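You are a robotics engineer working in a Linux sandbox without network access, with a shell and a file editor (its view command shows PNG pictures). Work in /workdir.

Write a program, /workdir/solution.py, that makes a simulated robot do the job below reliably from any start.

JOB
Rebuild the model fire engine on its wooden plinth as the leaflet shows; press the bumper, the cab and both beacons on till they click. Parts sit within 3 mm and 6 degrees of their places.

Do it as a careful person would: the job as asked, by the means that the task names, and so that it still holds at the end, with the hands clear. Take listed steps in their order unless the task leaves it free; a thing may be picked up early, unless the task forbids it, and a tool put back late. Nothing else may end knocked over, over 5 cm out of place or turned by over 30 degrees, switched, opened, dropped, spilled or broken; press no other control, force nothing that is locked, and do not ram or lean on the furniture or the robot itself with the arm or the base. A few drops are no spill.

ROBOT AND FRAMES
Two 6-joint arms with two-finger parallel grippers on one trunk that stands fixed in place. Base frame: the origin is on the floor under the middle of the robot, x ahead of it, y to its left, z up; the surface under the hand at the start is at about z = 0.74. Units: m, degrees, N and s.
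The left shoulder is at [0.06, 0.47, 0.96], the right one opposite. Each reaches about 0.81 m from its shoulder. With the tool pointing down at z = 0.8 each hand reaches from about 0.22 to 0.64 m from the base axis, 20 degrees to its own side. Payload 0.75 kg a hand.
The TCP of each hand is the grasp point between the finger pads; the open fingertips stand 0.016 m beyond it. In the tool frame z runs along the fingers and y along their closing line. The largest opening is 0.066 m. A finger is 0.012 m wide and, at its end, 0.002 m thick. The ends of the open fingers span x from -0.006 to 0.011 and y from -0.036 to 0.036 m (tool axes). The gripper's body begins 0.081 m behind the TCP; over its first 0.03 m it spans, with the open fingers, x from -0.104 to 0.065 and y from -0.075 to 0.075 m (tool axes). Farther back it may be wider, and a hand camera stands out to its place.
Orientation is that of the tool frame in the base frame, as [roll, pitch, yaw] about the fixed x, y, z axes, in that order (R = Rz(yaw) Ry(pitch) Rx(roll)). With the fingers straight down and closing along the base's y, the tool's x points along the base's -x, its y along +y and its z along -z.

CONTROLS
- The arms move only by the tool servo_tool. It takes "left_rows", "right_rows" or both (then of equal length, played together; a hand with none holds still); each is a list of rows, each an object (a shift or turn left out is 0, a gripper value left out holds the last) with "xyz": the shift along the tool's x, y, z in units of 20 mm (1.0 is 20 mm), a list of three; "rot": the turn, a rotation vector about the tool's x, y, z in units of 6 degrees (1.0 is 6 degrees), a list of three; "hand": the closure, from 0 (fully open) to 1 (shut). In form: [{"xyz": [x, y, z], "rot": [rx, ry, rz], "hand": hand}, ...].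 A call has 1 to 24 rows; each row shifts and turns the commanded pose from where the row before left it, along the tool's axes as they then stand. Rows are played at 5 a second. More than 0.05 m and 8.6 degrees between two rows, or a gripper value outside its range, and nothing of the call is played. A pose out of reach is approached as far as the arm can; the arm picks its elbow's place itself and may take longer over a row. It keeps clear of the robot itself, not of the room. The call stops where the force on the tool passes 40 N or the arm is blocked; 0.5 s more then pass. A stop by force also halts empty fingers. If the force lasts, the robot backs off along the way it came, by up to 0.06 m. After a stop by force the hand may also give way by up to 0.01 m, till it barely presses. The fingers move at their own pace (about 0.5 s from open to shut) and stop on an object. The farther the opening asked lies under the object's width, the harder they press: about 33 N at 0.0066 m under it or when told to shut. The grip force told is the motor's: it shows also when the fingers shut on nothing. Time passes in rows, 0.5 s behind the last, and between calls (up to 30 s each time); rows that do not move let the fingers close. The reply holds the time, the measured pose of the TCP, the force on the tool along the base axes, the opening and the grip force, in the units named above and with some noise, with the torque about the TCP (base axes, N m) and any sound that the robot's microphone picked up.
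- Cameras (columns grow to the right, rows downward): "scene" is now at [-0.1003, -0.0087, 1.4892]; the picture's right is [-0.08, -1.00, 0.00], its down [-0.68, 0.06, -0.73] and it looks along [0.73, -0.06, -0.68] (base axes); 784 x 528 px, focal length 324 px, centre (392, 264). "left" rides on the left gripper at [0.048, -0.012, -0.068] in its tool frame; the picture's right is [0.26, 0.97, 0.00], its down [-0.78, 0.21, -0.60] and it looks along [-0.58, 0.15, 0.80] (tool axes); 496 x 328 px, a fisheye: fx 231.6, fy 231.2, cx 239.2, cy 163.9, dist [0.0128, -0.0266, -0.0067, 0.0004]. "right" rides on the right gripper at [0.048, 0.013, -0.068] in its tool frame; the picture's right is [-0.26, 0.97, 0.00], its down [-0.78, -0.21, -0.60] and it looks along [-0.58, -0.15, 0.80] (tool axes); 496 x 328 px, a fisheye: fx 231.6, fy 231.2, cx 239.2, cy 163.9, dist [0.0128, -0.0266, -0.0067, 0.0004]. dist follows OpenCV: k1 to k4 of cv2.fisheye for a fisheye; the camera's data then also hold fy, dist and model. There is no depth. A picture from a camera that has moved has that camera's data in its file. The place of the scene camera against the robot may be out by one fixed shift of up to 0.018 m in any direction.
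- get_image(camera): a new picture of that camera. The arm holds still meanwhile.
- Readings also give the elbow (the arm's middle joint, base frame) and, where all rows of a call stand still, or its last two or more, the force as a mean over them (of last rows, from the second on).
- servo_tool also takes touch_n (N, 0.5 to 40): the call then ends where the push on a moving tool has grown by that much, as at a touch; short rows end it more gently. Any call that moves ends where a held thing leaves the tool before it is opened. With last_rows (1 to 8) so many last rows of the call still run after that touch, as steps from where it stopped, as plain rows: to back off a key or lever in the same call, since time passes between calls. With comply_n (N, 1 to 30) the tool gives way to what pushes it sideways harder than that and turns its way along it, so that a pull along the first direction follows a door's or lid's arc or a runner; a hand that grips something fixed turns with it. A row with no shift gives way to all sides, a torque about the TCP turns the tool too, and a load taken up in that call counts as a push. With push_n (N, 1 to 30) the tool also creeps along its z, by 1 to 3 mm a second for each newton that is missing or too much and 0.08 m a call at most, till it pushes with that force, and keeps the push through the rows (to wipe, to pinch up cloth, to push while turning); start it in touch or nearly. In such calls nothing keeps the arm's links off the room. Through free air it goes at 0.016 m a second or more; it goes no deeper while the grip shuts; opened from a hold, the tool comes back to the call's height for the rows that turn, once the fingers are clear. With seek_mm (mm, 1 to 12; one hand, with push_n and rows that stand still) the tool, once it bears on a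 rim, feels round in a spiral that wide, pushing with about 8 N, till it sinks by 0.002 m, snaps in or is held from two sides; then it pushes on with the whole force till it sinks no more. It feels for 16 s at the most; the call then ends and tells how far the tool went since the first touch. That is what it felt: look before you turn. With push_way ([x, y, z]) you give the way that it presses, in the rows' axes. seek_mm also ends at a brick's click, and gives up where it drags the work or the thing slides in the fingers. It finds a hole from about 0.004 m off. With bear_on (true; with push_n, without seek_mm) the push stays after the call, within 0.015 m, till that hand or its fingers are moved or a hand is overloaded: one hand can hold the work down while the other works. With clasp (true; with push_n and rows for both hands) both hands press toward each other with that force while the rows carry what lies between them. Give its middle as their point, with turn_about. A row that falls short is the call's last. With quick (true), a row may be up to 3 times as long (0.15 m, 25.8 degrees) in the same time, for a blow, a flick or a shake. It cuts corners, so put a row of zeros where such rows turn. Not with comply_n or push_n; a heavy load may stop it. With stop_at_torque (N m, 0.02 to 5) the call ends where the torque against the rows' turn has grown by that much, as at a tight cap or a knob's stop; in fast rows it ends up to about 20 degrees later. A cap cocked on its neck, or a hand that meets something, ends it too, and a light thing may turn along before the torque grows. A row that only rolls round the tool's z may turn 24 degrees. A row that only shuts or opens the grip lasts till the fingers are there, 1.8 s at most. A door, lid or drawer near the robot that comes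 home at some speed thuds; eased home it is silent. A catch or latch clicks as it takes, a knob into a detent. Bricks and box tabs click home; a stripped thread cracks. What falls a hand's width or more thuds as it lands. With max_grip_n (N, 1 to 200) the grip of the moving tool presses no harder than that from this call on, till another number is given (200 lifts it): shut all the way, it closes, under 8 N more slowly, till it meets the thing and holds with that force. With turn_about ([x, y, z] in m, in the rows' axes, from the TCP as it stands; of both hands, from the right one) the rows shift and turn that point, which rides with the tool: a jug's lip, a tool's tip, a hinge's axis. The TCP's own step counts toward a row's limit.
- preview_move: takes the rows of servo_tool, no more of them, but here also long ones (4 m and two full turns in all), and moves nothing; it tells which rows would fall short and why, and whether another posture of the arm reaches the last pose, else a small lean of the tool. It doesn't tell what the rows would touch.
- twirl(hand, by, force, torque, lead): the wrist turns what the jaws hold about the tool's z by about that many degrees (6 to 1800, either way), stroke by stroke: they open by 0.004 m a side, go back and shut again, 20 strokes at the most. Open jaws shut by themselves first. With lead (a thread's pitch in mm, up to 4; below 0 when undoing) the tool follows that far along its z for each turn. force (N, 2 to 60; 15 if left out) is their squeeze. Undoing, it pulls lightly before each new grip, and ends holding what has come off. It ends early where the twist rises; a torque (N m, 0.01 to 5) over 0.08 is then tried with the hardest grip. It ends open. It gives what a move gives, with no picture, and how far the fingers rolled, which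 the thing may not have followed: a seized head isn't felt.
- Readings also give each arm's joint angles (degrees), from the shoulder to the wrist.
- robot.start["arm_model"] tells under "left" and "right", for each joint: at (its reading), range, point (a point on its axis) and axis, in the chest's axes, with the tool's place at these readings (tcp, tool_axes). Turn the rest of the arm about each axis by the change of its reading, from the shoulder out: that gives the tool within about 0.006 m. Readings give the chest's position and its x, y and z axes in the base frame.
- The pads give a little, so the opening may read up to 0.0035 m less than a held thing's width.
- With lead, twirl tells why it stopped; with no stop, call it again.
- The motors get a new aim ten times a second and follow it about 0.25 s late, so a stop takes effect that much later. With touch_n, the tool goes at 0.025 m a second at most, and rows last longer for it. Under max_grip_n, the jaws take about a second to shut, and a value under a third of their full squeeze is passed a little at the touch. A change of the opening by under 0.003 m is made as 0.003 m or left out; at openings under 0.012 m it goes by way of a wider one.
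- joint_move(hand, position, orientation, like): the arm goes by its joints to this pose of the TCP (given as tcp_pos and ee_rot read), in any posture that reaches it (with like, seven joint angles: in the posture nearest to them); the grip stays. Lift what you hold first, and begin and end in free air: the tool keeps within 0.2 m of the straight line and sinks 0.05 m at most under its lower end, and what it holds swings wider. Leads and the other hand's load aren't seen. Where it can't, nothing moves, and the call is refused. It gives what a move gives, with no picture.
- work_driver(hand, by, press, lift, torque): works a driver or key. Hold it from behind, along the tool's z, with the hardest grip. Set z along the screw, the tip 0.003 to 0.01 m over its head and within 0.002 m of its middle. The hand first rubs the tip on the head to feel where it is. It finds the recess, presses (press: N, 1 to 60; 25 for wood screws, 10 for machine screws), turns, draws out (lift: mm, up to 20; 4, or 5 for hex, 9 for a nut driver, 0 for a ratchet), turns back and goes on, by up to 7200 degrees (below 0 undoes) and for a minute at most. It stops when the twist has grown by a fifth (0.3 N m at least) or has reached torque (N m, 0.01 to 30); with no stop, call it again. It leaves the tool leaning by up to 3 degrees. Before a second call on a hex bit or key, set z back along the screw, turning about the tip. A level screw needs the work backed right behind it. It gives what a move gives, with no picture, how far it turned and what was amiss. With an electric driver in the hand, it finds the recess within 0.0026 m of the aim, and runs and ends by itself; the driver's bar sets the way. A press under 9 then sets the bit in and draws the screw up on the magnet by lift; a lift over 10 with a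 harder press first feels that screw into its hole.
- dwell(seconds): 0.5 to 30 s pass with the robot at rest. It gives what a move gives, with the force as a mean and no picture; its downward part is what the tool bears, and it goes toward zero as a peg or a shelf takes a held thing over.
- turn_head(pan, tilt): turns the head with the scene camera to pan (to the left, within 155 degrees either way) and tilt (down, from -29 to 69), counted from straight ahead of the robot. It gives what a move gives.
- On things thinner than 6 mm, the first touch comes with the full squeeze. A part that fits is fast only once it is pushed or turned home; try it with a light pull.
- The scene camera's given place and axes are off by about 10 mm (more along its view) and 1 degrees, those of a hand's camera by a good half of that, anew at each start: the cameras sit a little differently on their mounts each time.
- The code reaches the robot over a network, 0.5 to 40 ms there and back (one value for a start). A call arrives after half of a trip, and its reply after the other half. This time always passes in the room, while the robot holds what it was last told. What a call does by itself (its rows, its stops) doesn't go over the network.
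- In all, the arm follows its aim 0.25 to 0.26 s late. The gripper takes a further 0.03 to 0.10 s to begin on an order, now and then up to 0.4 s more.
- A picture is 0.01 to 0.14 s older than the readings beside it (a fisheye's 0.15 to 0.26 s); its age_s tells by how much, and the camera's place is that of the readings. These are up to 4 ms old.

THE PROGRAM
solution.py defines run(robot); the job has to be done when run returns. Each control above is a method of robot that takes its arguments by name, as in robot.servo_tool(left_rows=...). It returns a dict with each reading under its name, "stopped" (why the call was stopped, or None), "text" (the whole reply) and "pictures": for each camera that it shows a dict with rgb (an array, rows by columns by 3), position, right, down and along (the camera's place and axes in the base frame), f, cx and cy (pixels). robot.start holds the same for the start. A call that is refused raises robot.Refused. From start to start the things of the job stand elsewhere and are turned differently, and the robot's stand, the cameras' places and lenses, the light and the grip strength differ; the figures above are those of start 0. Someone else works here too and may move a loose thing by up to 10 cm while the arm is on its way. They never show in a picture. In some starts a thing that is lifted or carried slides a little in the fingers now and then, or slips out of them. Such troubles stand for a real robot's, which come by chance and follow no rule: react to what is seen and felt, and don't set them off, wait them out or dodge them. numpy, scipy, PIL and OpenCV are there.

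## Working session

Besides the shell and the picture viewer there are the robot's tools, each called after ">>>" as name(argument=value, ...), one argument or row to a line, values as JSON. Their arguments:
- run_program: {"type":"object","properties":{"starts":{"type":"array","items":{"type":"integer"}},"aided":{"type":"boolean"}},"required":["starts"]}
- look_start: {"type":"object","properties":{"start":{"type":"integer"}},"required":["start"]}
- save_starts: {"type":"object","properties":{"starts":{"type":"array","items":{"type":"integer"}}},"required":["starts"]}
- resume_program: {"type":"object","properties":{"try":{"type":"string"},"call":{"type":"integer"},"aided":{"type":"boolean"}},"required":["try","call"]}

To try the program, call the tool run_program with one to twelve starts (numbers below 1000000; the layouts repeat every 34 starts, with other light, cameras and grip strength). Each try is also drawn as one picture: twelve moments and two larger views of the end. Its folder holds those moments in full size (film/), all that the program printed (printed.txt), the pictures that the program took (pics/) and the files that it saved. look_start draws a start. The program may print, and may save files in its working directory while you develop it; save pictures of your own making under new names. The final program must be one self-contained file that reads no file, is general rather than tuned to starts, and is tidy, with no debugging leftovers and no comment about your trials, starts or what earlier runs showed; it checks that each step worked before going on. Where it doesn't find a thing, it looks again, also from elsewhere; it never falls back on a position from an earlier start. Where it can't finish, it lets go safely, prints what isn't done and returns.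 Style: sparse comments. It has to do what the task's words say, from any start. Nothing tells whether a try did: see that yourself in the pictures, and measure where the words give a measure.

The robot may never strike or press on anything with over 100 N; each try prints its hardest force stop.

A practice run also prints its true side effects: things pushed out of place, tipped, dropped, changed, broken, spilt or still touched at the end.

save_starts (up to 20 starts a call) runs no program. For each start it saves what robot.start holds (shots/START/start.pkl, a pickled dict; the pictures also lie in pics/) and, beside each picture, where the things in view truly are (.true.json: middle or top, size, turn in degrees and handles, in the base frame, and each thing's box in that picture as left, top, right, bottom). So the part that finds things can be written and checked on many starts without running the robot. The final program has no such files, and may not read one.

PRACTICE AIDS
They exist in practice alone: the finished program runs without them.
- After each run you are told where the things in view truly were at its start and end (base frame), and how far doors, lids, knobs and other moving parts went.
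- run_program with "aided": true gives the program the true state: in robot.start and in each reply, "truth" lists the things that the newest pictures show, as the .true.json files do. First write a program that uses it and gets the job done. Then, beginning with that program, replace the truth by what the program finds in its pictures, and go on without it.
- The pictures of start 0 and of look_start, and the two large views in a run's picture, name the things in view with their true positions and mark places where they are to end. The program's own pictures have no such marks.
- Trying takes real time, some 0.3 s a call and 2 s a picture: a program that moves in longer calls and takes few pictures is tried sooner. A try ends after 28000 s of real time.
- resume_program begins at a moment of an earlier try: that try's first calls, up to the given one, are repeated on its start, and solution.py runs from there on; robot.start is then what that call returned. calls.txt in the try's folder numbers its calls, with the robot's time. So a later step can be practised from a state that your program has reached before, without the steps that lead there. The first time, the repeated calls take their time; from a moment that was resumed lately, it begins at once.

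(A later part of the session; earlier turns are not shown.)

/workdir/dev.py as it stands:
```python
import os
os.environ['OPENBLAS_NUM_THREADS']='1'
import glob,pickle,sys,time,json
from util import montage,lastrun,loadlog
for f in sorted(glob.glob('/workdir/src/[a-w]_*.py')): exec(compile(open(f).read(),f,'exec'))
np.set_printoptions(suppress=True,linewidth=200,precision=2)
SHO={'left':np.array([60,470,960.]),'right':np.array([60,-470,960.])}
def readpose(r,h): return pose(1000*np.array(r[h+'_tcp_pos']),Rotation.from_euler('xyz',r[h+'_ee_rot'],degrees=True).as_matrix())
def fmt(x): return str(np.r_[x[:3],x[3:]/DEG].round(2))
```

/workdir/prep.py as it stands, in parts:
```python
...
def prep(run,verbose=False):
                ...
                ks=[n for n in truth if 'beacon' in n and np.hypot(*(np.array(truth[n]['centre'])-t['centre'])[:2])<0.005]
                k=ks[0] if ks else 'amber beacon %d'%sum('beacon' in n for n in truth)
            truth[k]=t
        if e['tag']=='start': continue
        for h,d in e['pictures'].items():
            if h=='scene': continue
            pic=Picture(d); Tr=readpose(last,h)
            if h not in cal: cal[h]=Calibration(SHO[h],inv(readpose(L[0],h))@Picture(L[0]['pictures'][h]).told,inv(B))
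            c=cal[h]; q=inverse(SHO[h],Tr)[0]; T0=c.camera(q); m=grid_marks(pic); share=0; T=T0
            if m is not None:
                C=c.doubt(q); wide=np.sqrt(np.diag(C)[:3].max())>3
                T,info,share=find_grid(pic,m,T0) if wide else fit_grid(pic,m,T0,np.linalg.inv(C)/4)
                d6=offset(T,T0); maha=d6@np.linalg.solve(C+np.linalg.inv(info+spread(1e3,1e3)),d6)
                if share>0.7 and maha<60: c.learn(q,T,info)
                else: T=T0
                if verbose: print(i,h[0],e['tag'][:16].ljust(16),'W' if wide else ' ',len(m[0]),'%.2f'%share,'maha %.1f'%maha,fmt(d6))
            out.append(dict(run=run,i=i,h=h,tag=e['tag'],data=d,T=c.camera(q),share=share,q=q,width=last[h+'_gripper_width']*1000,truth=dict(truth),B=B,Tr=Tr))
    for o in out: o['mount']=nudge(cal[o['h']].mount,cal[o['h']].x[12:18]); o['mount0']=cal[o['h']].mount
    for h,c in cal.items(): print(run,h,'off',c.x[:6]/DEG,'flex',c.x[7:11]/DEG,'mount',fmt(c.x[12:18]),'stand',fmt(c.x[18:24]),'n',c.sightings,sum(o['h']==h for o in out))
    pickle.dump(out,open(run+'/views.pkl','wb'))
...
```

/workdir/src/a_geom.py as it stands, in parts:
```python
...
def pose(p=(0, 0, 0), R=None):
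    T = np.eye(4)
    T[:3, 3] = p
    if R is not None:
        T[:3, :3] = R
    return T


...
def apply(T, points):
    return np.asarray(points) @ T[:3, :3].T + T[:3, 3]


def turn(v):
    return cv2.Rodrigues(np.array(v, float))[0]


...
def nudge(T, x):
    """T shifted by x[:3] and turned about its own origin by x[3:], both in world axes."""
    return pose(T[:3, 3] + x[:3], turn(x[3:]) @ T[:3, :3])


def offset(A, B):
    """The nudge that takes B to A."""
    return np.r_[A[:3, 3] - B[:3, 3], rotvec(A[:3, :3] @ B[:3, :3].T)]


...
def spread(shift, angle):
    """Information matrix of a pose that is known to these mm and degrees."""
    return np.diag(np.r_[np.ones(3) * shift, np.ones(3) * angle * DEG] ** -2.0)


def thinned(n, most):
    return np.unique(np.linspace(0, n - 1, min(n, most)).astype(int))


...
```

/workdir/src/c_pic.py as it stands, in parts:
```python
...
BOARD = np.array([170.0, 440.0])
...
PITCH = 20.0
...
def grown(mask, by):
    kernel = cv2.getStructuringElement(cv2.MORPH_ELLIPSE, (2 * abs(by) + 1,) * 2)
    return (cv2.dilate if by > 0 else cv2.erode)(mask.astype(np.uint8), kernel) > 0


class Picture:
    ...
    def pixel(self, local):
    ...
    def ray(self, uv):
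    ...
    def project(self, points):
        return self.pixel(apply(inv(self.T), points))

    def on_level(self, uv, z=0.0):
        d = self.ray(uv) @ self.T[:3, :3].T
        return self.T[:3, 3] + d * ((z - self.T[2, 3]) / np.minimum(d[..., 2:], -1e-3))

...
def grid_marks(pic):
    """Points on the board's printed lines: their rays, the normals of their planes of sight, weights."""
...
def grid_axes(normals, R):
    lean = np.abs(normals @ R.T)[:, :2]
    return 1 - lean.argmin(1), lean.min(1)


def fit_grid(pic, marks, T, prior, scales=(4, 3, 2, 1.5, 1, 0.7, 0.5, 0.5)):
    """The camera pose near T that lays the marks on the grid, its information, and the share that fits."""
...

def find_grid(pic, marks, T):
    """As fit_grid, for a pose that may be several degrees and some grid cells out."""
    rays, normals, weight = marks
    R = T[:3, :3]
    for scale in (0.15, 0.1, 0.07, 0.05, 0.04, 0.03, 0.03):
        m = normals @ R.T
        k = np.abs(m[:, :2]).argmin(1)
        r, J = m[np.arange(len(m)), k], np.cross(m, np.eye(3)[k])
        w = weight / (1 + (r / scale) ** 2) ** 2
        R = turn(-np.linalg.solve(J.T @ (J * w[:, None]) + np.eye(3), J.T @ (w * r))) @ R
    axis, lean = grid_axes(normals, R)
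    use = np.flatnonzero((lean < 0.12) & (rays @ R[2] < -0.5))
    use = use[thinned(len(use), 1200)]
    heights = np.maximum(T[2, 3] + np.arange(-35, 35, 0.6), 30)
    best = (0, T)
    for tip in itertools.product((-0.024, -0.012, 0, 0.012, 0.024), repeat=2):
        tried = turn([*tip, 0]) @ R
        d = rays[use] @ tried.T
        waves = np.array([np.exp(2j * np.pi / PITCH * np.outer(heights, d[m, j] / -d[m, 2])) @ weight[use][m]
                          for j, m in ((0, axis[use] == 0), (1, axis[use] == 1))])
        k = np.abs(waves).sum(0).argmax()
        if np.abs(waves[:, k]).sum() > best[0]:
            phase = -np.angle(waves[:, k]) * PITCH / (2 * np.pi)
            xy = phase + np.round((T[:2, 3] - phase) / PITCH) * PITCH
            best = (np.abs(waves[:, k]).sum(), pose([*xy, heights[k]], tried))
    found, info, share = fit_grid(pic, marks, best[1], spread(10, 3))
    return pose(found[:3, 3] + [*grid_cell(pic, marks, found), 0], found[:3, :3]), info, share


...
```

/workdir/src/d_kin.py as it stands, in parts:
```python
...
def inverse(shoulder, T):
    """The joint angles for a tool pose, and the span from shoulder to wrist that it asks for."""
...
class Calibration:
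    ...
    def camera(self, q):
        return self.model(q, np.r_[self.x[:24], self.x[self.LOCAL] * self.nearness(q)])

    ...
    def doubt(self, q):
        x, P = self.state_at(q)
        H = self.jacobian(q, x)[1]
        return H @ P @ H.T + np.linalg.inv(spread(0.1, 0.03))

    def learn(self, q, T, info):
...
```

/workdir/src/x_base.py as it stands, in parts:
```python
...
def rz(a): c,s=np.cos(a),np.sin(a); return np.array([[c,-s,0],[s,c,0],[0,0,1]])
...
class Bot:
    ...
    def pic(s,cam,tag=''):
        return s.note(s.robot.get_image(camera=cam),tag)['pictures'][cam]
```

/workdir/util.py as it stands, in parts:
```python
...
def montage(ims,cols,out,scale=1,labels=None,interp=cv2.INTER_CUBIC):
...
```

View /workdir/start0/pics/000_scene.png

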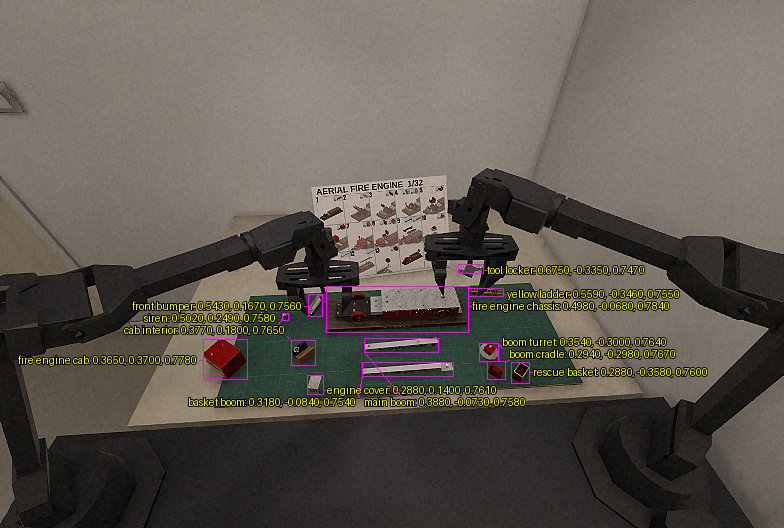

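```bash
cd /workdir; python - <<'E'
import re
s=open('src/c_pic.py').read()
i=s.index('    found, info, share = fit_grid(pic, marks, best[1], spread(10, 3))')
s=s[:i]+'''    return fit_grid(pic, marks, best[1], spread(10, 3))


def grid_cells(pic, marks, T):
    """Shifts of T by whole cells, each with how well it suits the board's outline and heavy lines."""
    rays, normals, weight = marks
    green = grown(grown(pic.green, 2), -2)
    steep = pic.free & (pic.ray(pic.pixels) @ T[2, :3] < -0.45)
    inner = pic.on_level(pic.pixels[steep & grown(green, -3)][::10], at=T)[:, :2]
    rim = pic.on_level(pic.pixels[steep & green & ~grown(green, -1) & grown(pic.free, -2)], at=T)[:, :2]
    axis, d = grid_axes(normals, T[:3, :3])[0], rays @ T[:3, :3].T
    lines = np.rint((T[:2, 3] + d[:, :2] * (-T[2, 3] / np.minimum(d[:, 2:], -0.05))) / PITCH).astype(int)
    heavy = [np.bincount(lines[axis == j, j] % 5, weight[axis == j] ** 2, 5) + 1 for j in (0, 1)]
    for cell in itertools.product(range(-4, 5), repeat=2):
        shift = PITCH * np.array(cell)
        on_rim = (np.abs((np.abs(rim + shift) - BOARD).max(1) - 2) < 6).sum()
        beyond = (np.abs(inner + shift) > BOARD + 8).any(1).sum()
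        lined = sum(heavy[j][-cell[j] % 5] / heavy[j].sum() for j in (0, 1))
        yield pose(T[:3, 3] + [*shift, 0], T[:3, :3]), on_rim / 10 - beyond / 5 + 10 * lined


def sight_grid(pic, guess, doubt):
    """The camera's pose by the grid and its information, or None where the grid doesn't settle it."""
    marks = grid_marks(pic)
    if marks is None:
        return None
    wide = np.diag(doubt)[:3].max() > 2.5 ** 2
    T, info, share = find_grid(pic, marks, guess) if wide else fit_grid(pic, marks, guess, np.linalg.inv(doubt) / 4)
    weight = np.linalg.inv(doubt + np.linalg.inv(info + spread(1e3, 1e3)))

    def surprise(tried):
        return offset(tried, guess) @ weight @ offset(tried, guess)

    if wide:
        (first, T), (second, _) = sorted(((surprise(c) / 2 - merit, c) for c, merit in grid_cells(pic, marks, T)),
                                         key=lambda pair: pair[0])[:2]
        if second - first < 4 or share < 0.86 or surprise(T) > 35:
            return None
    return (T, info) if share > 0.7 and surprise(T) < 70 else None
'''
s=s.replace('''    def on_level(self, uv, z=0.0):
        d = self.ray(uv) @ self.T[:3, :3].T
        return self.T[:3, 3] + d * ((z - self.T[2, 3]) / np.minimum(d[..., 2:], -1e-3))''','''    def on_level(self, uv, z=0.0, at=None):
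        T = self.T if at is None else at
        d = self.ray(uv) @ T[:3, :3].T
        return T[:3, 3] + d * ((z - T[2, 3]) / np.minimum(d[..., 2:], -1e-3))''')
open('src/c_pic.py','w').write(s)
s=open('prep.py').read()
i=s.index('            c=cal[h]; q=inverse'); j=s.index('            out.append')
s=s[:i]+'''            c=cal[h]; q=inverse(SHO[h],Tr)[0]; T0=c.camera(q); C=c.doubt(q); r=sight_grid(pic,T0,C); share=float(r is not None)
            if r: c.learn(q,*r)
            if verbose and (not r or np.diag(C)[:3].max()>6.25): print(i,h[0],e['tag'][:16].ljust(16),np.diag(C)[:3].max()**.5//1,fmt(offset(r[0],T0)) if r else None)
'''+s[j:]
open('prep.py','w').write(s)
E
time python prep.py v runs/007_start17 runs/007_start23 runs/008_start8 runs/008_start2 runs/008_start9 2>&1
```

```text
4 l home             27.0 None
5 r home             27.0 [ 3.11  6.51 -3.3  -1.88  1.57  1.75]
7 l fire engine chas 30.0 None
9 l fire engine chas 29.0 [ 4.11  2.03 -6.85  3.07 -1.85 -1.06]
11 l fire engine chas 5.0 [ 3.6  -1.28 -0.49 -0.39 -0.51  0.32]
13 l fire engine chas 4.0 [-1.66 -3.3   0.17  0.51 -0.07  0.01]
152 r fire engine chas 13.0 None
154 r fire engine chas 10.0 [ 1.78 -0.97 -1.16 -0.18 -0.12 -0.15]
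156 r fire engine chas 5.0 [-4.01  2.42  1.84 -0.25 -0.03  0.32]
158 r fire engine chas 4.0 [-2.46 -4.    0.35  0.12 -0.34 -0.04]
runs/007_start17 left off [-0.36 -0.03  0.45  2.06  0.62 -0.28] flex [ 0.32 -1.77 -0.2  -0.39] mount [-3.43  1.43  4.54 -0.83 -0.71 -0.13] stand [ 6.03  2.31 -0.03  0.32 -0.2  -0.8 ] n 70 72
runs/007_start17 right off [ 0.03 -0.42  0.2  -1.45  1.75 -0.76] flex [ 0.36 -1.52  0.26 -0.19] mount [-4.06  6.59  6.66  0.33  0.29 -0.65] stand [ 1.29  3.4  -0.46 -0.13  0.31 -0.03] n 55 56
4 l home             27.0 [18.87  3.35  2.64 -0.16  4.39  1.3 ]
5 r home             27.0 [ 9.17  4.2  10.25  3.82  2.27 -3.88]
7 l fire engine chas 12.0 None
9 l fire engine chas 12.0 [-13.19 -10.1    6.03   0.7   -0.73   0.25]
11 l fire engine chas 4.0 [ 0.38 -1.53 -2.29 -0.05 -1.1  -0.47]
13 l fire engine chas 5.0 [ 3.86  3.75 -0.79 -0.01 -0.02  0.18]
57 l cab interior|155 0.0 None
124 r fire engine chas 13.0 [-5.02 -5.86 -4.18 -0.67  0.96  0.16]
126 r fire engine chas 2.0 [-0.72 -0.84  1.64  0.13 -0.08 -0.02]
128 r fire engine chas 3.0 [-3.3   0.79 -1.04 -0.23 -0.38  0.01]
runs/007_start23 left off [-0.21 -0.14  0.47  1.5   2.72 -2.23] flex [ 0.31 -1.11 -0.12 -0.79] mount [-2.99 -4.55 -1.94  0.77  0.07 -0.43] stand [12.56  0.75  0.49  0.07 -0.13 -0.47] n 49 51
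runs/007_start23 right off [-0.36 -0.24  0.98  3.46  1.97  1.57] flex [ 0.52 -2.08  0.13 -0.67] mount [-2.88  0.52 -5.63 -0.41  0.01  0.41] stand [ 6.6  -2.28 -0.16  0.13 -0.32 -0.88] n 72 72
5 l fing0.00         29.0 None
7 l fing0.25         29.0 None
9 l fing0.50         29.0 None
11 l fing0.70         29.0 None
13 l fing0.85         29.0 None
15 l fing1.00         29.0 [ 3.46 10.11  2.26 -4.9   0.23 -3.87]
17 l fing0.00         2.0 None
19 l cal              5.0 [ 1.44 -7.57  2.62  1.33  0.58  0.05]
29 l cal              7.0 [-2.56 -5.   -0.9   0.32 -0.27  0.19]
39 l cal              2.0 [ 0.21  3.03 -1.31 -0.23 -0.75 -0.25]
92 r fing0.00         29.0 [ 5.23 -0.57 -3.44  0.71  2.31  1.3 ]
106 r cal              5.0 [ 1.3   1.46 -2.69 -0.36 -0.06  0.14]
116 r cal              7.0 [-3.67  5.5   0.25 -0.19 -0.26 -0.02]
runs/008_start8 left off [ 0.22  0.18 -0.04 -3.13  0.55  4.16] flex [ 0.06 -0.08  0.    0.12] mount [-2.45  1.28 -2.38  0.12 -0.67  1.58] stand [ 3.16  4.89  1.87  0.07 -0.14  0.52] n 8 14
runs/008_start8 right off [-0.16  0.02  0.36  0.68  2.07 -1.42] flex [ 0.08 -0.67  0.01 -0.12] mount [-4.85  1.62  5.97 -0.23 -0.13 -0.74] stand [ 6.02  1.13  0.38  0.03 -0.09 -0.36] n 14 14
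5 l fing0.00         29.0 [-0.16  6.67 -0.66  0.78 -0.2   1.57]
7 l fing0.25         2.0 [ 1.45 -2.72  1.23  0.71  0.35 -0.09]
19 l cal              5.0 [ 2.21  1.69  0.23  0.63  0.65 -0.2 ]
29 l cal              7.0 [ 0.37 -3.57  0.22  0.59  0.02  0.02]
39 l cal              2.0 None
49 l cal              2.0 [-0.02 -2.23 -0.75  0.41  0.45  0.07]
59 l cal              2.0 [ 1.53 -3.28 -0.87  0.14  0.64  0.16]
92 r fing0.00         29.0 [  0.98   0.36 -21.29   2.44  -4.03   3.35]
106 r cal              5.0 [ 4.05  2.14 -1.14 -0.1   0.6  -0.23]
116 r cal              7.0 [-1.02 16.04  1.74 -0.12 -0.43 -0.01]
126 r cal              2.0 None
136 r cal              2.0 None
146 r cal              4.0 None
157 r cal              3.0 [ 3.85 -2.92  2.37  0.44  0.33 -0.06]
runs/008_start2 left off [-0.1   0.16 -0.05  1.32  1.78 -1.55] flex [-0.04 -0.45  0.26 -0.01] mount [-2.55  1.8   1.84 -0.08 -0.12 -0.69] stand [ 4.63 -0.18  2.49  0.09  0.06 -0.22] n 13 14
runs/008_start2 right off [-0.05  0.22 -0.54  1.09 -3.58 -2.68] flex [ 0.06 -0.88  0.03 -0.23] mount [-10.11  -0.42  14.92   0.48  -0.14  -1.18] stand [-16.89  -4.8   -2.81   0.08   0.07  -0.12] n 11 14
5 l fing0.00         29.0 [-1.2   8.98  8.91 -3.4   0.31 -1.4 ]
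19 l cal              5.0 [-2.31 -5.34  1.61  0.58  0.11 -0.03]
29 l cal              7.0 [-2.82  2.92 -1.55 -0.63 -0.45 -0.07]
39 l cal              2.0 [-1.24  1.12 -1.94 -0.01 -0.38 -0.04]
92 r fing0.00         29.0 [14.57 -0.89  1.86  1.61  2.61 -0.55]
106 r cal              5.0 [ 1.51 -3.04 -0.18 -0.42  0.25 -0.01]
116 r cal              7.0 [-4.36 11.83  1.68  0.17 -0.23 -0.13]
runs/008_start9 left off [ 0.22  0.08 -0.14 -2.37  0.14  2.27] flex [-0.01 -0.36  0.17  0.19] mount [ 4.46  2.43 -5.44  0.28 -0.54  0.65] stand [-0.47  3.76  1.71 -0.15  0.1   0.48] n 14 14
runs/008_start9 right off [-0.17  0.07 -0.27  2.04  2.53  0.21] flex [-0.2  -0.11  0.25  0.27] mount [-11.95  -1.27   1.16   0.03  -0.2   -0.81] stand [ 7.21 -3.47  1.2   0.11  0.27 -0.4 ] n 14 14
real	0m24.089s
user	0m23.130s
sys	0m0.816s
```

```bash
cd /workdir; cat > t1.py <<'E'
from dev import *
ims=[]
for run,i,h in (('runs/008_start2',92,'right'),('runs/008_start8',5,'left')):
    V=pickle.load(open(run+'/views.pkl','rb')); v=[x for x in V if x['i']==i][0]
    pic=Picture(v['data']); m=grid_marks(pic); im=(255*(pic.rgb/255)**.7).astype(np.uint8)
    im=cv2.resize(im,None,fx=2,fy=2,interpolation=cv2.INTER_CUBIC)
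    for u in pic.pixel(m[0]): im[int(u[1]*2+1),int(u[0]*2+1)]=(255,0,0)
    ims.append(im); print(v['T'][:3,3],v['B'][:3,3])
montage(ims,2,'v/a.png')
E
python t1.py
```

```text
[  23.88 -303.41  206.61] [439. -47. 748.]
[ 19.51 403.34 227.09] [433. -53. 748.]
```

View /workdir/v/a.png

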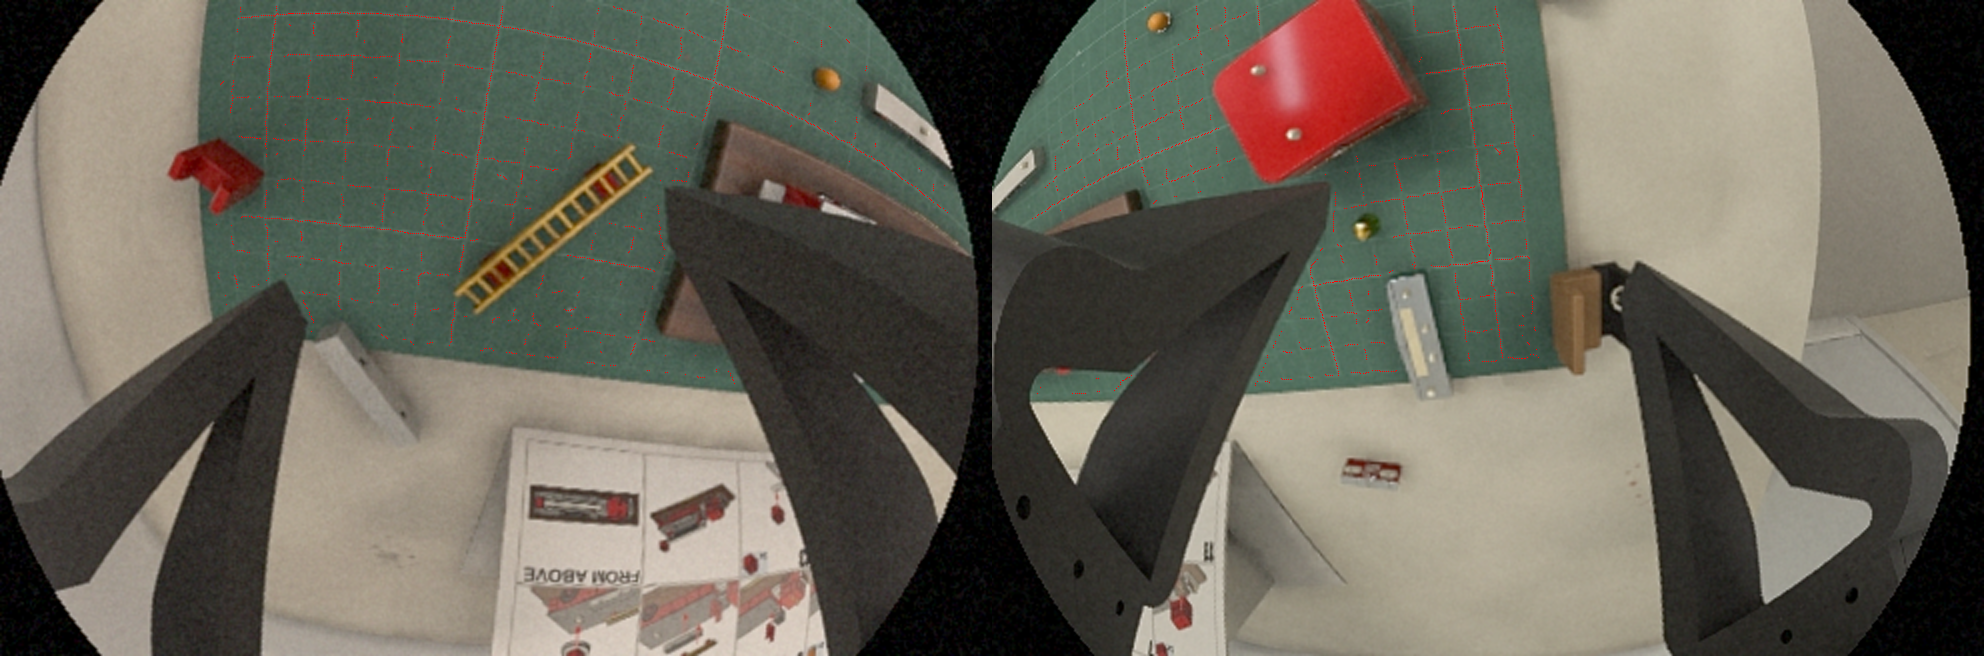

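```bash
cd /workdir; cat > t1.py <<'E'
from dev import *
ims=[]
for run,i,h in (('runs/008_start2',92,'right'),('runs/008_start8',5,'left'),('runs/007_start17',4,'left')):
    V=pickle.load(open(run+'/views.pkl','rb')); v=[x for x in V if x['i']==i][0]
    pic=Picture(v['data']); m=grid_marks(pic); T0=inv(v['B'])@pic.told
    for tip in ((0,0,0),(.06,0,0),(-.06,0,0),(0,.06,0),(0,-.06,0)):
        T,info,share=find_grid(pic,m,nudge(T0,np.r_[0,0,0,tip]))
        C=sorted(grid_cells(pic,m,T),key=lambda c:-c[1])[:3]
        print(run,tip,'%.2f'%share,[(fmt(offset(c,T0)),round(k,1)) for c,k in C[:2]])
E
python t1.py
```

```text
runs/008_start2 (0, 0, 0) 0.98 [('[  0.95   0.41 -21.78   2.42  -4.03   3.37]', np.float64(47.9)), ('[  0.95 100.41 -21.78   2.42  -4.03   3.37]', np.float64(34.9))]
runs/008_start2 (0.06, 0, 0) 0.98 [('[  0.91   0.38 -21.79   2.43  -4.04   3.37]', np.float64(47.9)), ('[  0.91 100.38 -21.79   2.43  -4.04   3.37]', np.float64(34.9))]
runs/008_start2 (-0.06, 0, 0) 0.98 [('[  0.99   0.43 -21.77   2.42  -4.02   3.37]', np.float64(47.9)), ('[  0.99 100.43 -21.77   2.42  -4.02   3.37]', np.float64(34.9))]
runs/008_start2 (0, 0.06, 0) 0.98 [('[  1.04   0.43 -21.77   2.42  -4.01   3.37]', np.float64(47.9)), ('[  1.04 100.43 -21.77   2.42  -4.01   3.37]', np.float64(34.9))]
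runs/008_start2 (0, -0.06, 0) 0.98 [('[  0.88   0.39 -21.79   2.43  -4.05   3.37]', np.float64(47.9)), ('[  0.88 100.39 -21.79   2.43  -4.05   3.37]', np.float64(34.9))]
runs/008_start8 (0, 0, 0) 0.71 [('[13.13 23.41  1.14 -8.27  2.65 -3.41]', np.float64(36.0)), ('[ 13.13 -76.59   1.14  -8.27   2.65  -3.41]', np.float64(23.0))]
runs/008_start8 (0.06, 0, 0) 0.71 [('[12.97 22.64  1.43 -8.07  2.61 -3.43]', np.float64(36.4)), ('[ 12.97 -77.36   1.43  -8.07   2.61  -3.43]', np.float64(23.4))]
runs/008_start8 (-0.06, 0, 0) 0.71 [('[13.09 24.18  0.72 -8.48  2.64 -3.39]', np.float64(35.9)), ('[ 13.09 -75.82   0.72  -8.48   2.64  -3.39]', np.float64(22.9))]
runs/008_start8 (0, 0.06, 0) 0.71 [('[13.28 23.94  0.89 -8.41  2.68 -3.39]', np.float64(35.9)), ('[ 13.28 -76.06   0.89  -8.41   2.68  -3.39]', np.float64(22.9))]
runs/008_start8 (0, -0.06, 0) 0.71 [('[12.93 22.83  1.35 -8.12  2.6  -3.43]', np.float64(36.4)), ('[ 12.93 -77.17   1.35  -8.12   2.6   -3.43]', np.float64(23.4))]
runs/007_start17 (0, 0, 0) 0.85 [('[ 25.42  17.93 -13.35   0.38   2.38  -1.76]', np.float64(28.5)), ('[ 65.42  17.93 -13.35   0.38   2.38  -1.76]', np.float64(22.4))]
runs/007_start17 (0.06, 0, 0) 0.86 [('[ 24.68  16.97 -12.17   0.61   2.28  -1.72]', np.float64(28.7)), ('[ 64.68  16.97 -12.17   0.61   2.28  -1.72]', np.float64(22.4))]
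runs/007_start17 (-0.06, 0, 0) 0.80 [('[ 30.42  21.23 -16.3   -0.35   3.15  -1.95]', np.float64(28.3)), ('[ 70.42  21.23 -16.3   -0.35   3.15  -1.95]', np.float64(24.4))]
runs/007_start17 (0, 0.06, 0) 0.85 [('[ 25.81  18.32 -13.81   0.29   2.43  -1.77]', np.float64(28.4)), ('[ 65.81  18.32 -13.81   0.29   2.43  -1.77]', np.float64(22.5))]
runs/007_start17 (0, -0.06, 0) 0.85 [('[ 24.94  17.47 -12.83   0.49   2.31  -1.73]', np.float64(28.6)), ('[ 64.94  17.47 -12.83   0.49   2.31  -1.73]', np.float64(22.4))]
```

```bash
cd /workdir; sed -i 's/for tip in itertools.product((-0.024, -0.012, 0, 0.012, 0.024), repeat=2):/for tip in itertools.product(np.arange(-4, 5) * 0.016, repeat=2):/; s/use = use\[thinned(len(use), 1200)\]/use = use[thinned(len(use), 700)]/; s/np.arange(-35, 35, 0.6), 30)/np.arange(-36, 36, 0.9), 30)/' src/c_pic.py
cat > t1.py <<'E'
from dev import *
for run,h in (('runs/008_start2','right'),('runs/008_start8','left')):
    V=pickle.load(open(run+'/views.pkl','rb'))
    for v in V:
        if v['h']!=h: continue
        pic=Picture(v['data']); m=grid_marks(pic); T0=inv(v['B'])@pic.told
        if m is None: continue
        t=time.time()
        T,info,share=find_grid(pic,m,T0)
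        C=sorted(grid_cells(pic,m,T),key=lambda c:-c[1])[:3]
        print(v['i'],v['tag'],len(m[0]),'%.2f'%share,[(fmt(offset(c,T0)),int(k)) for c,k in C[:2]],v['q']//DEG,'%.1f'%(time.time()-t))
E
python t1.py
```

```text
92 fing0.00 2384 0.98 [('[  0.88   0.71 -21.79   2.35  -4.04   3.37]', 47), ('[  0.88  80.71 -21.79   2.35  -4.04   3.37]', 28)] [15. 30. 77. -1. 82. -5.] 0.3
94 fing0.25 2465 0.98 [('[  0.72   0.62 -21.7    2.38  -4.12   3.36]', 44), ('[  0.72  40.62 -21.7    2.38  -4.12   3.36]', 25)] [15. 30. 77. -1. 82. -5.] 0.3
96 fing0.50 2324 0.96 [('[  0.6    0.28 -21.76   2.47  -4.16   3.37]', 42), ('[  0.6   40.28 -21.76   2.47  -4.16   3.37]', 22)] [15. 30. 77. -1. 82. -5.] 0.3
98 fing0.70 2141 0.97 [('[  0.85   0.51 -21.77   2.43  -4.09   3.34]', 39), ('[-19.15   0.51 -21.77   2.43  -4.09   3.34]', 21)] [15. 30. 77. -1. 82. -5.] 0.3
100 fing0.85 2229 0.96 [('[ -0.8   -0.27 -21.74   2.62  -4.55   3.3 ]', 37), ('[-20.8   -0.27 -21.74   2.62  -4.55   3.3 ]', 22)] [15. 30. 77. -1. 82. -5.] 0.3
102 fing1.00 2360 0.98 [('[  0.4    0.14 -21.76   2.5   -4.22   3.34]', 33), ('[ 20.4    0.14 -21.76   2.5   -4.22   3.34]', 22)] [15. 30. 77. -1. 82. -5.] 0.3
104 fing0.00 2628 0.96 [('[  0.05   0.16 -21.79   2.49  -4.29   3.32]', 48), ('[  0.05  80.16 -21.79   2.49  -4.29   3.32]', 29)] [15. 30. 77. -1. 82. -5.] 0.3
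106 cal 2769 0.96 [('[  4.57   0.76 -17.34   2.26  -3.42   3.  ]', 60), ('[  4.57  20.76 -17.34   2.26  -3.42   3.  ]', 44)] [ 26.  -5. 132.   0.  52.  26.] 0.3
116 cal 1779 0.98 [('[ -8.64 -82.43 -17.93   4.11  -1.93   3.2 ]', 38), ('[ -8.64  17.57 -17.93   4.11  -1.93   3.2 ]', 38)] [ 57.  22.  94.  -1.  63. -33.] 0.3
126 cal 846 0.92 [('[  3.25  11.62 -14.24   4.17  -3.15   3.86]', 23), ('[  3.25  91.62 -14.24   4.17  -3.15   3.86]', 20)] [53. 37. 65. -2. 56.  3.] 0.2
136 cal 508 0.86 [('[ 17.92   2.23 -28.79   6.1   -3.67   3.1 ]', 40), ('[ 17.92 -37.77 -28.79   6.1   -3.67   3.1 ]', 35)] [39. 52. 38. -1. 87.  0.] 0.2
146 cal 1760 0.88 [('[-12.13   8.75 -13.67   2.47  -1.46   4.05]', 72), ('[-12.13 -31.25 -13.67   2.47  -1.46   4.05]', 68)] [  47.   42.   60.  -17.   57. -141.] 0.3
157 cal 872 0.95 [('[-2.29 -8.48 -8.08  3.18 -0.86  4.28]', 36), ('[-2.29 91.52 -8.08  3.18 -0.86  4.28]', 36)] [ 43.  43.  58. -21.  79.  97.] 0.2
167 cal 1092 0.98 [('[  7.84  -3.14 -15.18   0.83  -4.07   3.27]', 47), ('[  7.84  16.86 -15.18   0.83  -4.07   3.27]', 37)] [13. 39. 70. -3. 60. 14.] 0.3
5 fing0.00 1679 0.96 [('[ 3.03  9.73  3.16 -4.7   0.26 -3.84]', 44), ('[  3.03 -90.27   3.16  -4.7    0.26  -3.84]', 31)] [-16.  29.  78.  -1.  81.   4.] 0.3
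7 fing0.25 1665 0.71 [('[ -5.12  33.58  -1.5  -10.71  -1.89  -3.46]', 35), ('[-25.12  33.58  -1.5  -10.71  -1.89  -3.46]', 23)] [-16.  29.  78.  -1.  81.   4.] 0.3
9 fing0.50 1542 0.79 [('[ -2.02  31.81   0.12 -10.25  -1.15  -3.49]', 35), ('[ -2.02 -68.19   0.12 -10.25  -1.15  -3.49]', 22)] [-16.  29.  78.  -1.  81.   4.] 0.2
11 fing0.70 1552 0.70 [('[ -4.    32.84  -1.1  -10.55  -1.61  -3.44]', 30), ('[-84.    32.84  -1.1  -10.55  -1.61  -3.44]', 19)] [-16.  29.  78.  -1.  81.   4.] 0.2
13 fing0.85 1465 0.68 [('[ -8.73  63.11 -10.43 -18.47  -2.99  -2.98]', 28), ('[-68.73  63.11 -10.43 -18.47  -2.99  -2.98]', 20)] [-16.  30.  78.  -1.  81.   4.] 0.3
15 fing1.00 1417 0.95 [('[-0.28 11.08  2.24 -5.04 -0.53 -3.87]', 30), ('[-60.28  11.08   2.24  -5.04  -0.53  -3.87]', 21)] [-16.  30.  78.  -1.  81.   4.] 0.2
17 fing0.00 1699 0.68 [('[13.21 21.23  2.96 -7.68  2.65 -3.45]', 36), ('[ 13.21 -78.77   2.96  -7.68   2.65  -3.45]', 23)] [-16.  30.  77.  -1.  81.   4.] 0.3
19 cal 2196 0.99 [('[ 3.71  6.21  5.51 -2.27  0.76 -3.08]', 59), ('[  3.71 -93.79   5.51  -2.27   0.76  -3.08]', 42)] [-27.  -5. 133.  -1.  51. -26.] 0.3
29 cal 3253 0.98 [('[  2.66 -96.21   2.28  -1.55   2.42  -3.46]', 45), ('[ 2.66  3.79  2.28 -1.55  2.42 -3.46]', 45)] [-57.  22.  93.  -1.  63.  32.] 0.3
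39 cal 1132 0.97 [('[  5.17 -90.83   3.37  -0.72   0.63  -4.21]', 33), ('[ 5.17  9.17  3.37 -0.72  0.63 -4.21]', 33)] [-53.  37.  65.   1.  56.  -4.] 0.3
49 cal 2089 0.97 [('[ 6.52  7.54  4.08 -2.48  1.81 -4.91]', 44), ('[ 6.52 67.54  4.08 -2.48  1.81 -4.91]', 40)] [-40.  53.  39.  -1.  87.  -1.] 0.3
59 cal 2825 0.95 [('[  0.73 -92.97  -2.08   1.01   2.42  -3.55]', 79), ('[ 0.73  7.03 -2.08  1.01  2.42 -3.55]', 79)] [-48.  42.  60.  15.  57. 140.] 0.3
70 cal 2574 0.98 [('[ 0.07  9.84  3.63 -0.28  3.22 -3.99]', 38), ('[  0.07 -30.16   3.63  -0.28   3.22  -3.99]', 29)] [-44.  43.  58.  19.  79. -97.] 0.3
80 cal 706 1.00 [('[ 7.82  9.9   5.32 -1.94  1.49 -3.89]', 29), ('[  7.82 -90.1    5.32  -1.94   1.49  -3.89]', 28)] [-14.  39.  70.   1.  60. -15.] 0.2
```

```bash
cd /workdir; python - <<'E'
s=open('src/c_pic.py').read()
i=s.index('def find_grid'); j=s.index('def grid_cells')
s=s[:i]+'''def find_grid(pic, marks, T):
    """As fit_grid, for a pose that may be several degrees and some grid cells out."""
    use = np.flatnonzero(marks[0] @ T[2, :3] < -0.6)
    if len(use) < 120:
        return T, np.zeros((6, 6)), 0.0
    rays, normals, weight = (m[use[thinned(len(use), 600)]] for m in marks)
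    heights = np.maximum(T[2, 3] + np.arange(-40, 40, 1.0), 30)
    tries = []
    for tip in itertools.product(np.arange(-8, 9) * 0.017, repeat=2):
        R = turn([*tip, 0]) @ T[:3, :3]
        R = rz(-np.angle(weight @ np.exp(4j * np.arctan2(normals @ R[1], normals @ R[0]))) / 4) @ R
        axis, d = grid_axes(normals, R)[0], rays @ R.T
        waves = np.array([np.exp(2j * np.pi / PITCH * np.outer(heights, d[m, j] / -d[m, 2])) @ weight[m]
                          for j, m in ((0, axis == 0), (1, axis == 1))])
        k = np.abs(waves).sum(0).argmax()
        phase = -np.angle(waves[:, k]) * PITCH / (2 * np.pi)
        xy = phase + np.round((T[:2, 3] - phase) / PITCH) * PITCH
        tries.append((np.abs(waves[:, k]).sum(), pose([*xy, heights[k]], R)))
    tries.sort(key=lambda tried: -tried[0])
    return max((fit_grid(pic, marks, tried, spread(10, 3)) for _, tried in tries[:3]), key=lambda fit: fit[2])


'''+s[j:]
open('src/c_pic.py','w').write(s)
E
python t1.py | cut -c1-70,100-200; time python prep.py v runs/008_start2 runs/008_start8 runs/007_start17
```

```text
92 fing0.00 2384 0.98 [('[  1.2    0.88 -21.74   2.3   -3.96   3.37]',   2.3   -3.96   3.37]', 28)] [15. 30. 77. -1. 82. -5.] 0.8
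94 fing0.25 2465 0.98 [('[  1.27   0.83 -21.63   2.33  -3.97   3.36]',   2.33  -3.97   3.36]', 25)] [15. 30. 77. -1. 82. -5.] 0.8
96 fing0.50 2324 0.96 [('[  0.6    0.44 -21.77   2.43  -4.16   3.37]',   2.43  -4.16   3.37]', 22)] [15. 30. 77. -1. 82. -5.] 0.8
98 fing0.70 2141 0.97 [('[  1.     0.7  -21.78   2.38  -4.05   3.34]',   2.38  -4.05   3.34]', 21)] [15. 30. 77. -1. 82. -5.] 0.8
100 fing0.85 2229 0.96 [('[  0.29   0.14 -21.66   2.52  -4.26   3.31]'6   2.52  -4.26   3.31]', 22)] [15. 30. 77. -1. 82. -5.] 0.8
102 fing1.00 2360 0.98 [('[  0.65   0.13 -21.73   2.51  -4.15   3.34]'3   2.51  -4.15   3.34]', 22)] [15. 30. 77. -1. 82. -5.] 0.8
104 fing0.00 2628 0.96 [('[  0.39   0.36 -21.72   2.44  -4.2    3.33]'2   2.44  -4.2    3.33]', 29)] [15. 30. 77. -1. 82. -5.] 0.8
106 cal 2769 0.96 [('[  4.62   0.7  -17.32   2.27  -3.41   3.  ]', 60).27  -3.41   3.  ]', 44)] [ 26.  -5. 132.   0.  52.  26.] 0.8
116 cal 1779 0.98 [('[ -8.51 -82.33 -17.8    4.08  -1.88   3.19]', 38).08  -1.88   3.19]', 38)] [ 57.  22.  94.  -1.  63. -33.] 0.8
126 cal 846 0.95 [('[  1.87 -84.52  -8.71   2.74  -2.95   3.35]', 25),2.95  3.35]', 25)] [53. 37. 65. -2. 56.  3.] 0.8
136 cal 508 0.80 [('[ 43.94 -88.87 -29.71   3.45   4.7    3.21]', 32),45   4.7    3.21]', 32)] [39. 52. 38. -1. 87.  0.] 0.7
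146 cal 1760 0.89 [('[-11.87 -91.1  -13.69   2.43  -1.4    4.06]', 75).43  -1.4    4.06]', 75)] [  47.   42.   60.  -17.   57. -141.] 0.9
157 cal 872 0.96 [('[ -2.55  -6.99 -10.09   2.57  -0.82   4.38]', 36),57  -0.82   4.38]', 32)] [ 43.  43.  58. -21.  79.  97.] 0.8
167 cal 1092 0.84 [('[ 24.24  -4.06 -12.31   1.39   2.15   3.17]', 46).39   2.15   3.17]', 37)] [13. 39. 70. -3. 60. 14.] 0.8
5 fing0.00 1679 0.72 [('[23.63 18.46  5.87 -7.04  5.07 -3.43]', 37), (   5.07  -3.43]', 24)] [-16.  29.  78.  -1.  81.   4.] 0.9
7 fing0.25 1665 0.70 [('[24.96 17.79  6.52 -6.86  5.39 -3.41]', 36), (   5.39  -3.41]', 23)] [-16.  29.  78.  -1.  81.   4.] 0.8
9 fing0.50 1542 0.77 [('[16.88 20.86  6.09 -7.56  3.42 -3.45]', 32), (   3.42  -3.45]', 22)] [-16.  29.  78.  -1.  81.   4.] 0.8
11 fing0.70 1552 0.94 [('[ 7.33  5.91  5.2  -3.79  1.33 -3.9 ]', 30), 9   1.33  -3.9 ]', 20)] [-16.  29.  78.  -1.  81.   4.] 0.9
13 fing0.85 1465 0.74 [('[31.39 16.05  0.5  -6.56  7.19 -3.41]', 24), .19 -3.41]', 24)] [-16.  30.  78.  -1.  81.   4.] 0.8
15 fing1.00 1417 0.97 [('[ 6.67  7.94  3.77 -4.29  1.16 -3.89]', 30), 9   1.16  -3.89]', 23)] [-16.  30.  78.  -1.  81.   4.] 0.8
17 fing0.00 1699 0.72 [('[24.52 17.64  6.2  -6.82  5.29 -3.43]', 37), 2   5.29  -3.43]', 24)] [-16.  30.  77.  -1.  81.   4.] 0.8
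19 cal 2196 0.99 [('[ 3.52  6.23  5.43 -2.27  0.71 -3.08]', 60), ('[  .71  -3.08]', 43)] [-27.  -5. 133.  -1.  51. -26.] 0.8
29 cal 3253 0.98 [('[ 2.79  3.68  2.38 -1.52  2.46 -3.46]', 45), ('[  .46  -3.46]', 38)] [-57.  22.  93.  -1.  63.  32.] 0.8
39 cal 1132 0.97 [('[ 5.78  8.65  3.74 -0.58  0.81 -4.19]', 33), ('[  .81  -4.19]', 27)] [-53.  37.  65.   1.  56.  -4.] 0.8
49 cal 2089 0.96 [('[  5.33 -91.58   3.88  -2.7    1.47  -4.94]', 44),1.47 -4.94]', 44)] [-40.  53.  39.  -1.  87.  -1.] 0.8
59 cal 2825 0.96 [('[ 0.42  6.35 -2.13  1.17  2.36 -3.55]', 74), ('[  .36  -3.55]', 74)] [-48.  42.  60.  15.  57. 140.] 1.0
70 cal 2574 0.99 [('[ 0.02  9.77  3.59 -0.25  3.21 -3.99]', 38), ('[  .21  -3.99]', 29)] [-44.  43.  58.  19.  79. -97.] 0.9
80 cal 706 1.00 [('[ 3.37  9.14  4.75 -1.64  0.   -3.87]', 29), ('[  3    -3.87]', 28)] [-14.  39.  70.   1.  60. -15.] 0.7
5 l fing0.00         29.0 [ 6.01 -0.27  2.36  2.58  1.28  1.46]
19 l cal              5.0 [-0.78  3.11  0.23  0.18  0.01 -0.03]
29 l cal              7.0 [-3.6  -1.01 -0.66 -0.12  0.14  0.01]
39 l cal              2.0 [ 0.69 -0.58  0.76  0.17  0.64 -0.33]
92 r fing0.00         29.0 [  1.23   0.83 -21.25   2.32  -3.96   3.35]
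106 r cal              5.0 [ 3.88  1.83 -1.17 -0.02  0.55 -0.23]
116 r cal              7.0 [-1.01 15.92  1.75 -0.08 -0.39 -0.02]
126 r cal              2.0 [ 2.91  0.68  1.08 -0.38 -0.02  0.14]
runs/008_start2 left off [-0.13  0.04 -0.03  1.39  1.84 -1.68] flex [-0.   -0.35  0.09  0.15] mount [-2.81  1.79 -0.05 -0.04  0.01 -0.64] stand [ 5.8  -0.15  1.55  0.17  0.17 -0.29] n 14 14
runs/008_start2 right off [-0.02  0.13 -0.54  0.95 -3.44 -2.32] flex [ 0.05 -0.81  0.07  0.  ] mount [-9.49 -1.39 15.68  0.35 -0.27 -1.39] stand [-15.96  -4.11  -2.04   0.05   0.14  -0.05] n 14 14
5 l fing0.00         29.0 None
7 l fing0.25         29.0 None
9 l fing0.50         29.0 None
11 l fing0.70         29.0 [ 7.93  5.75  5.22 -3.81  1.31 -3.91]
13 l fing0.85         3.0 None
15 l fing1.00         3.0 [-1.42  2.54 -1.73 -0.65 -0.33  0.03]
19 l cal              5.0 [-2.07 -5.31  0.94  0.66 -0.27  0.18]
29 l cal              7.0 [-5.28 -4.41 -0.85  0.09 -0.35  0.21]
39 l cal              2.0 [ 1.54  1.09 -0.36  0.15 -0.22 -0.22]
92 r fing0.00         29.0 [ 5.32 -0.46 -3.43  0.68  2.34  1.3 ]
106 r cal              5.0 [ 1.22  1.33 -2.71 -0.33 -0.08  0.14]
116 r cal              7.0 [-3.87  5.43  0.23 -0.16 -0.27 -0.03]
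runs/008_start8 left off [ 0.22  0.18 -0.01 -3.13  0.57  4.15] flex [ 0.08 -0.17  0.    0.11] mount [-2.63  1.34 -2.56  0.13 -0.63  1.58] stand [ 3.37  4.88  1.94  0.07 -0.13  0.51] n 10 14
runs/008_start8 right off [-0.15 -0.02  0.38  0.68  2.06 -1.41] flex [ 0.1  -0.69  0.01 -0.13] mount [-4.87  1.61  5.94 -0.23 -0.12 -0.73] stand [ 6.1   1.11  0.33  0.03 -0.08 -0.35] n 14 14
4 l home             27.0 [ 7.39  5.74 -2.91  3.07 -0.33 -1.21]
5 r home             27.0 [ 2.05  2.63 -5.44 -1.21  1.3   1.9 ]
7 l fire engine chas 14.0 [-9.98 -4.71 -4.19  0.9   1.21 -0.09]
9 l fire engine chas 5.0 [ 1.7  -1.27  0.66  0.18 -0.2   0.13]
152 r fire engine chas 13.0 [10.81 -0.65  4.64 -0.46 -0.55 -0.68]
154 r fire engine chas 4.0 [-2.73  4.05 -3.9  -0.69  0.17 -0.19]
156 r fire engine chas 3.0 [-0.4  -0.53 -0.08 -0.23 -0.44 -0.21]
runs/007_start17 left off [-0.33  0.01  0.36  2.06  0.62 -0.26] flex [ 0.29 -1.51 -0.25 -0.44] mount [-3.43  1.43  4.49 -0.83 -0.7  -0.14] stand [ 5.98  2.26 -0.11  0.3  -0.21 -0.82] n 72 72
runs/007_start17 right off [ 0.03 -0.4   0.19 -1.45  1.74 -0.83] flex [ 0.34 -1.47  0.18 -0.23] mount [-4.08  6.63  6.65  0.33  0.29 -0.58] stand [ 1.28  3.36 -0.46 -0.12  0.31 -0.03] n 56 56
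real	0m33.942s
user	0m31.924s
sys	0m0.621s
```

```bash
cd /workdir; cat > t1.py <<'E'
from dev import *
ims=[]
V=pickle.load(open('runs/008_start2/views.pkl','rb'))
for v in V:
    if v['i'] not in (19,29,92,106,116,146): continue
    pic=Picture(v['data']); pic.T=v['T']; im=(255*(pic.rgb/255)**.7).astype(np.uint8)
    im=cv2.resize(im,None,fx=1.3,fy=1.3,interpolation=cv2.INTER_CUBIC)
    for n,t in v['truth'].items():
        u=pic.project(apply(inv(v['B']),np.array(t['centre'])*1000))*1.3
        cv2.circle(im,(int(u[0]),int(u[1])),3,(255,0,255),-1)
    for x in np.arange(-440,441,10):
        for p in ([170,x,0],[-170,x,0],[x*170/440,440,0],[x*170/440,-440,0]):
            u=pic.project(np.array(p,float))*1.3; cv2.circle(im,(int(u[0]),int(u[1])),1,(255,255,0),-1)
    ims.append(im)
montage(ims,3,'v/a.png')
E
python t1.py
```

```text
(no output)
```

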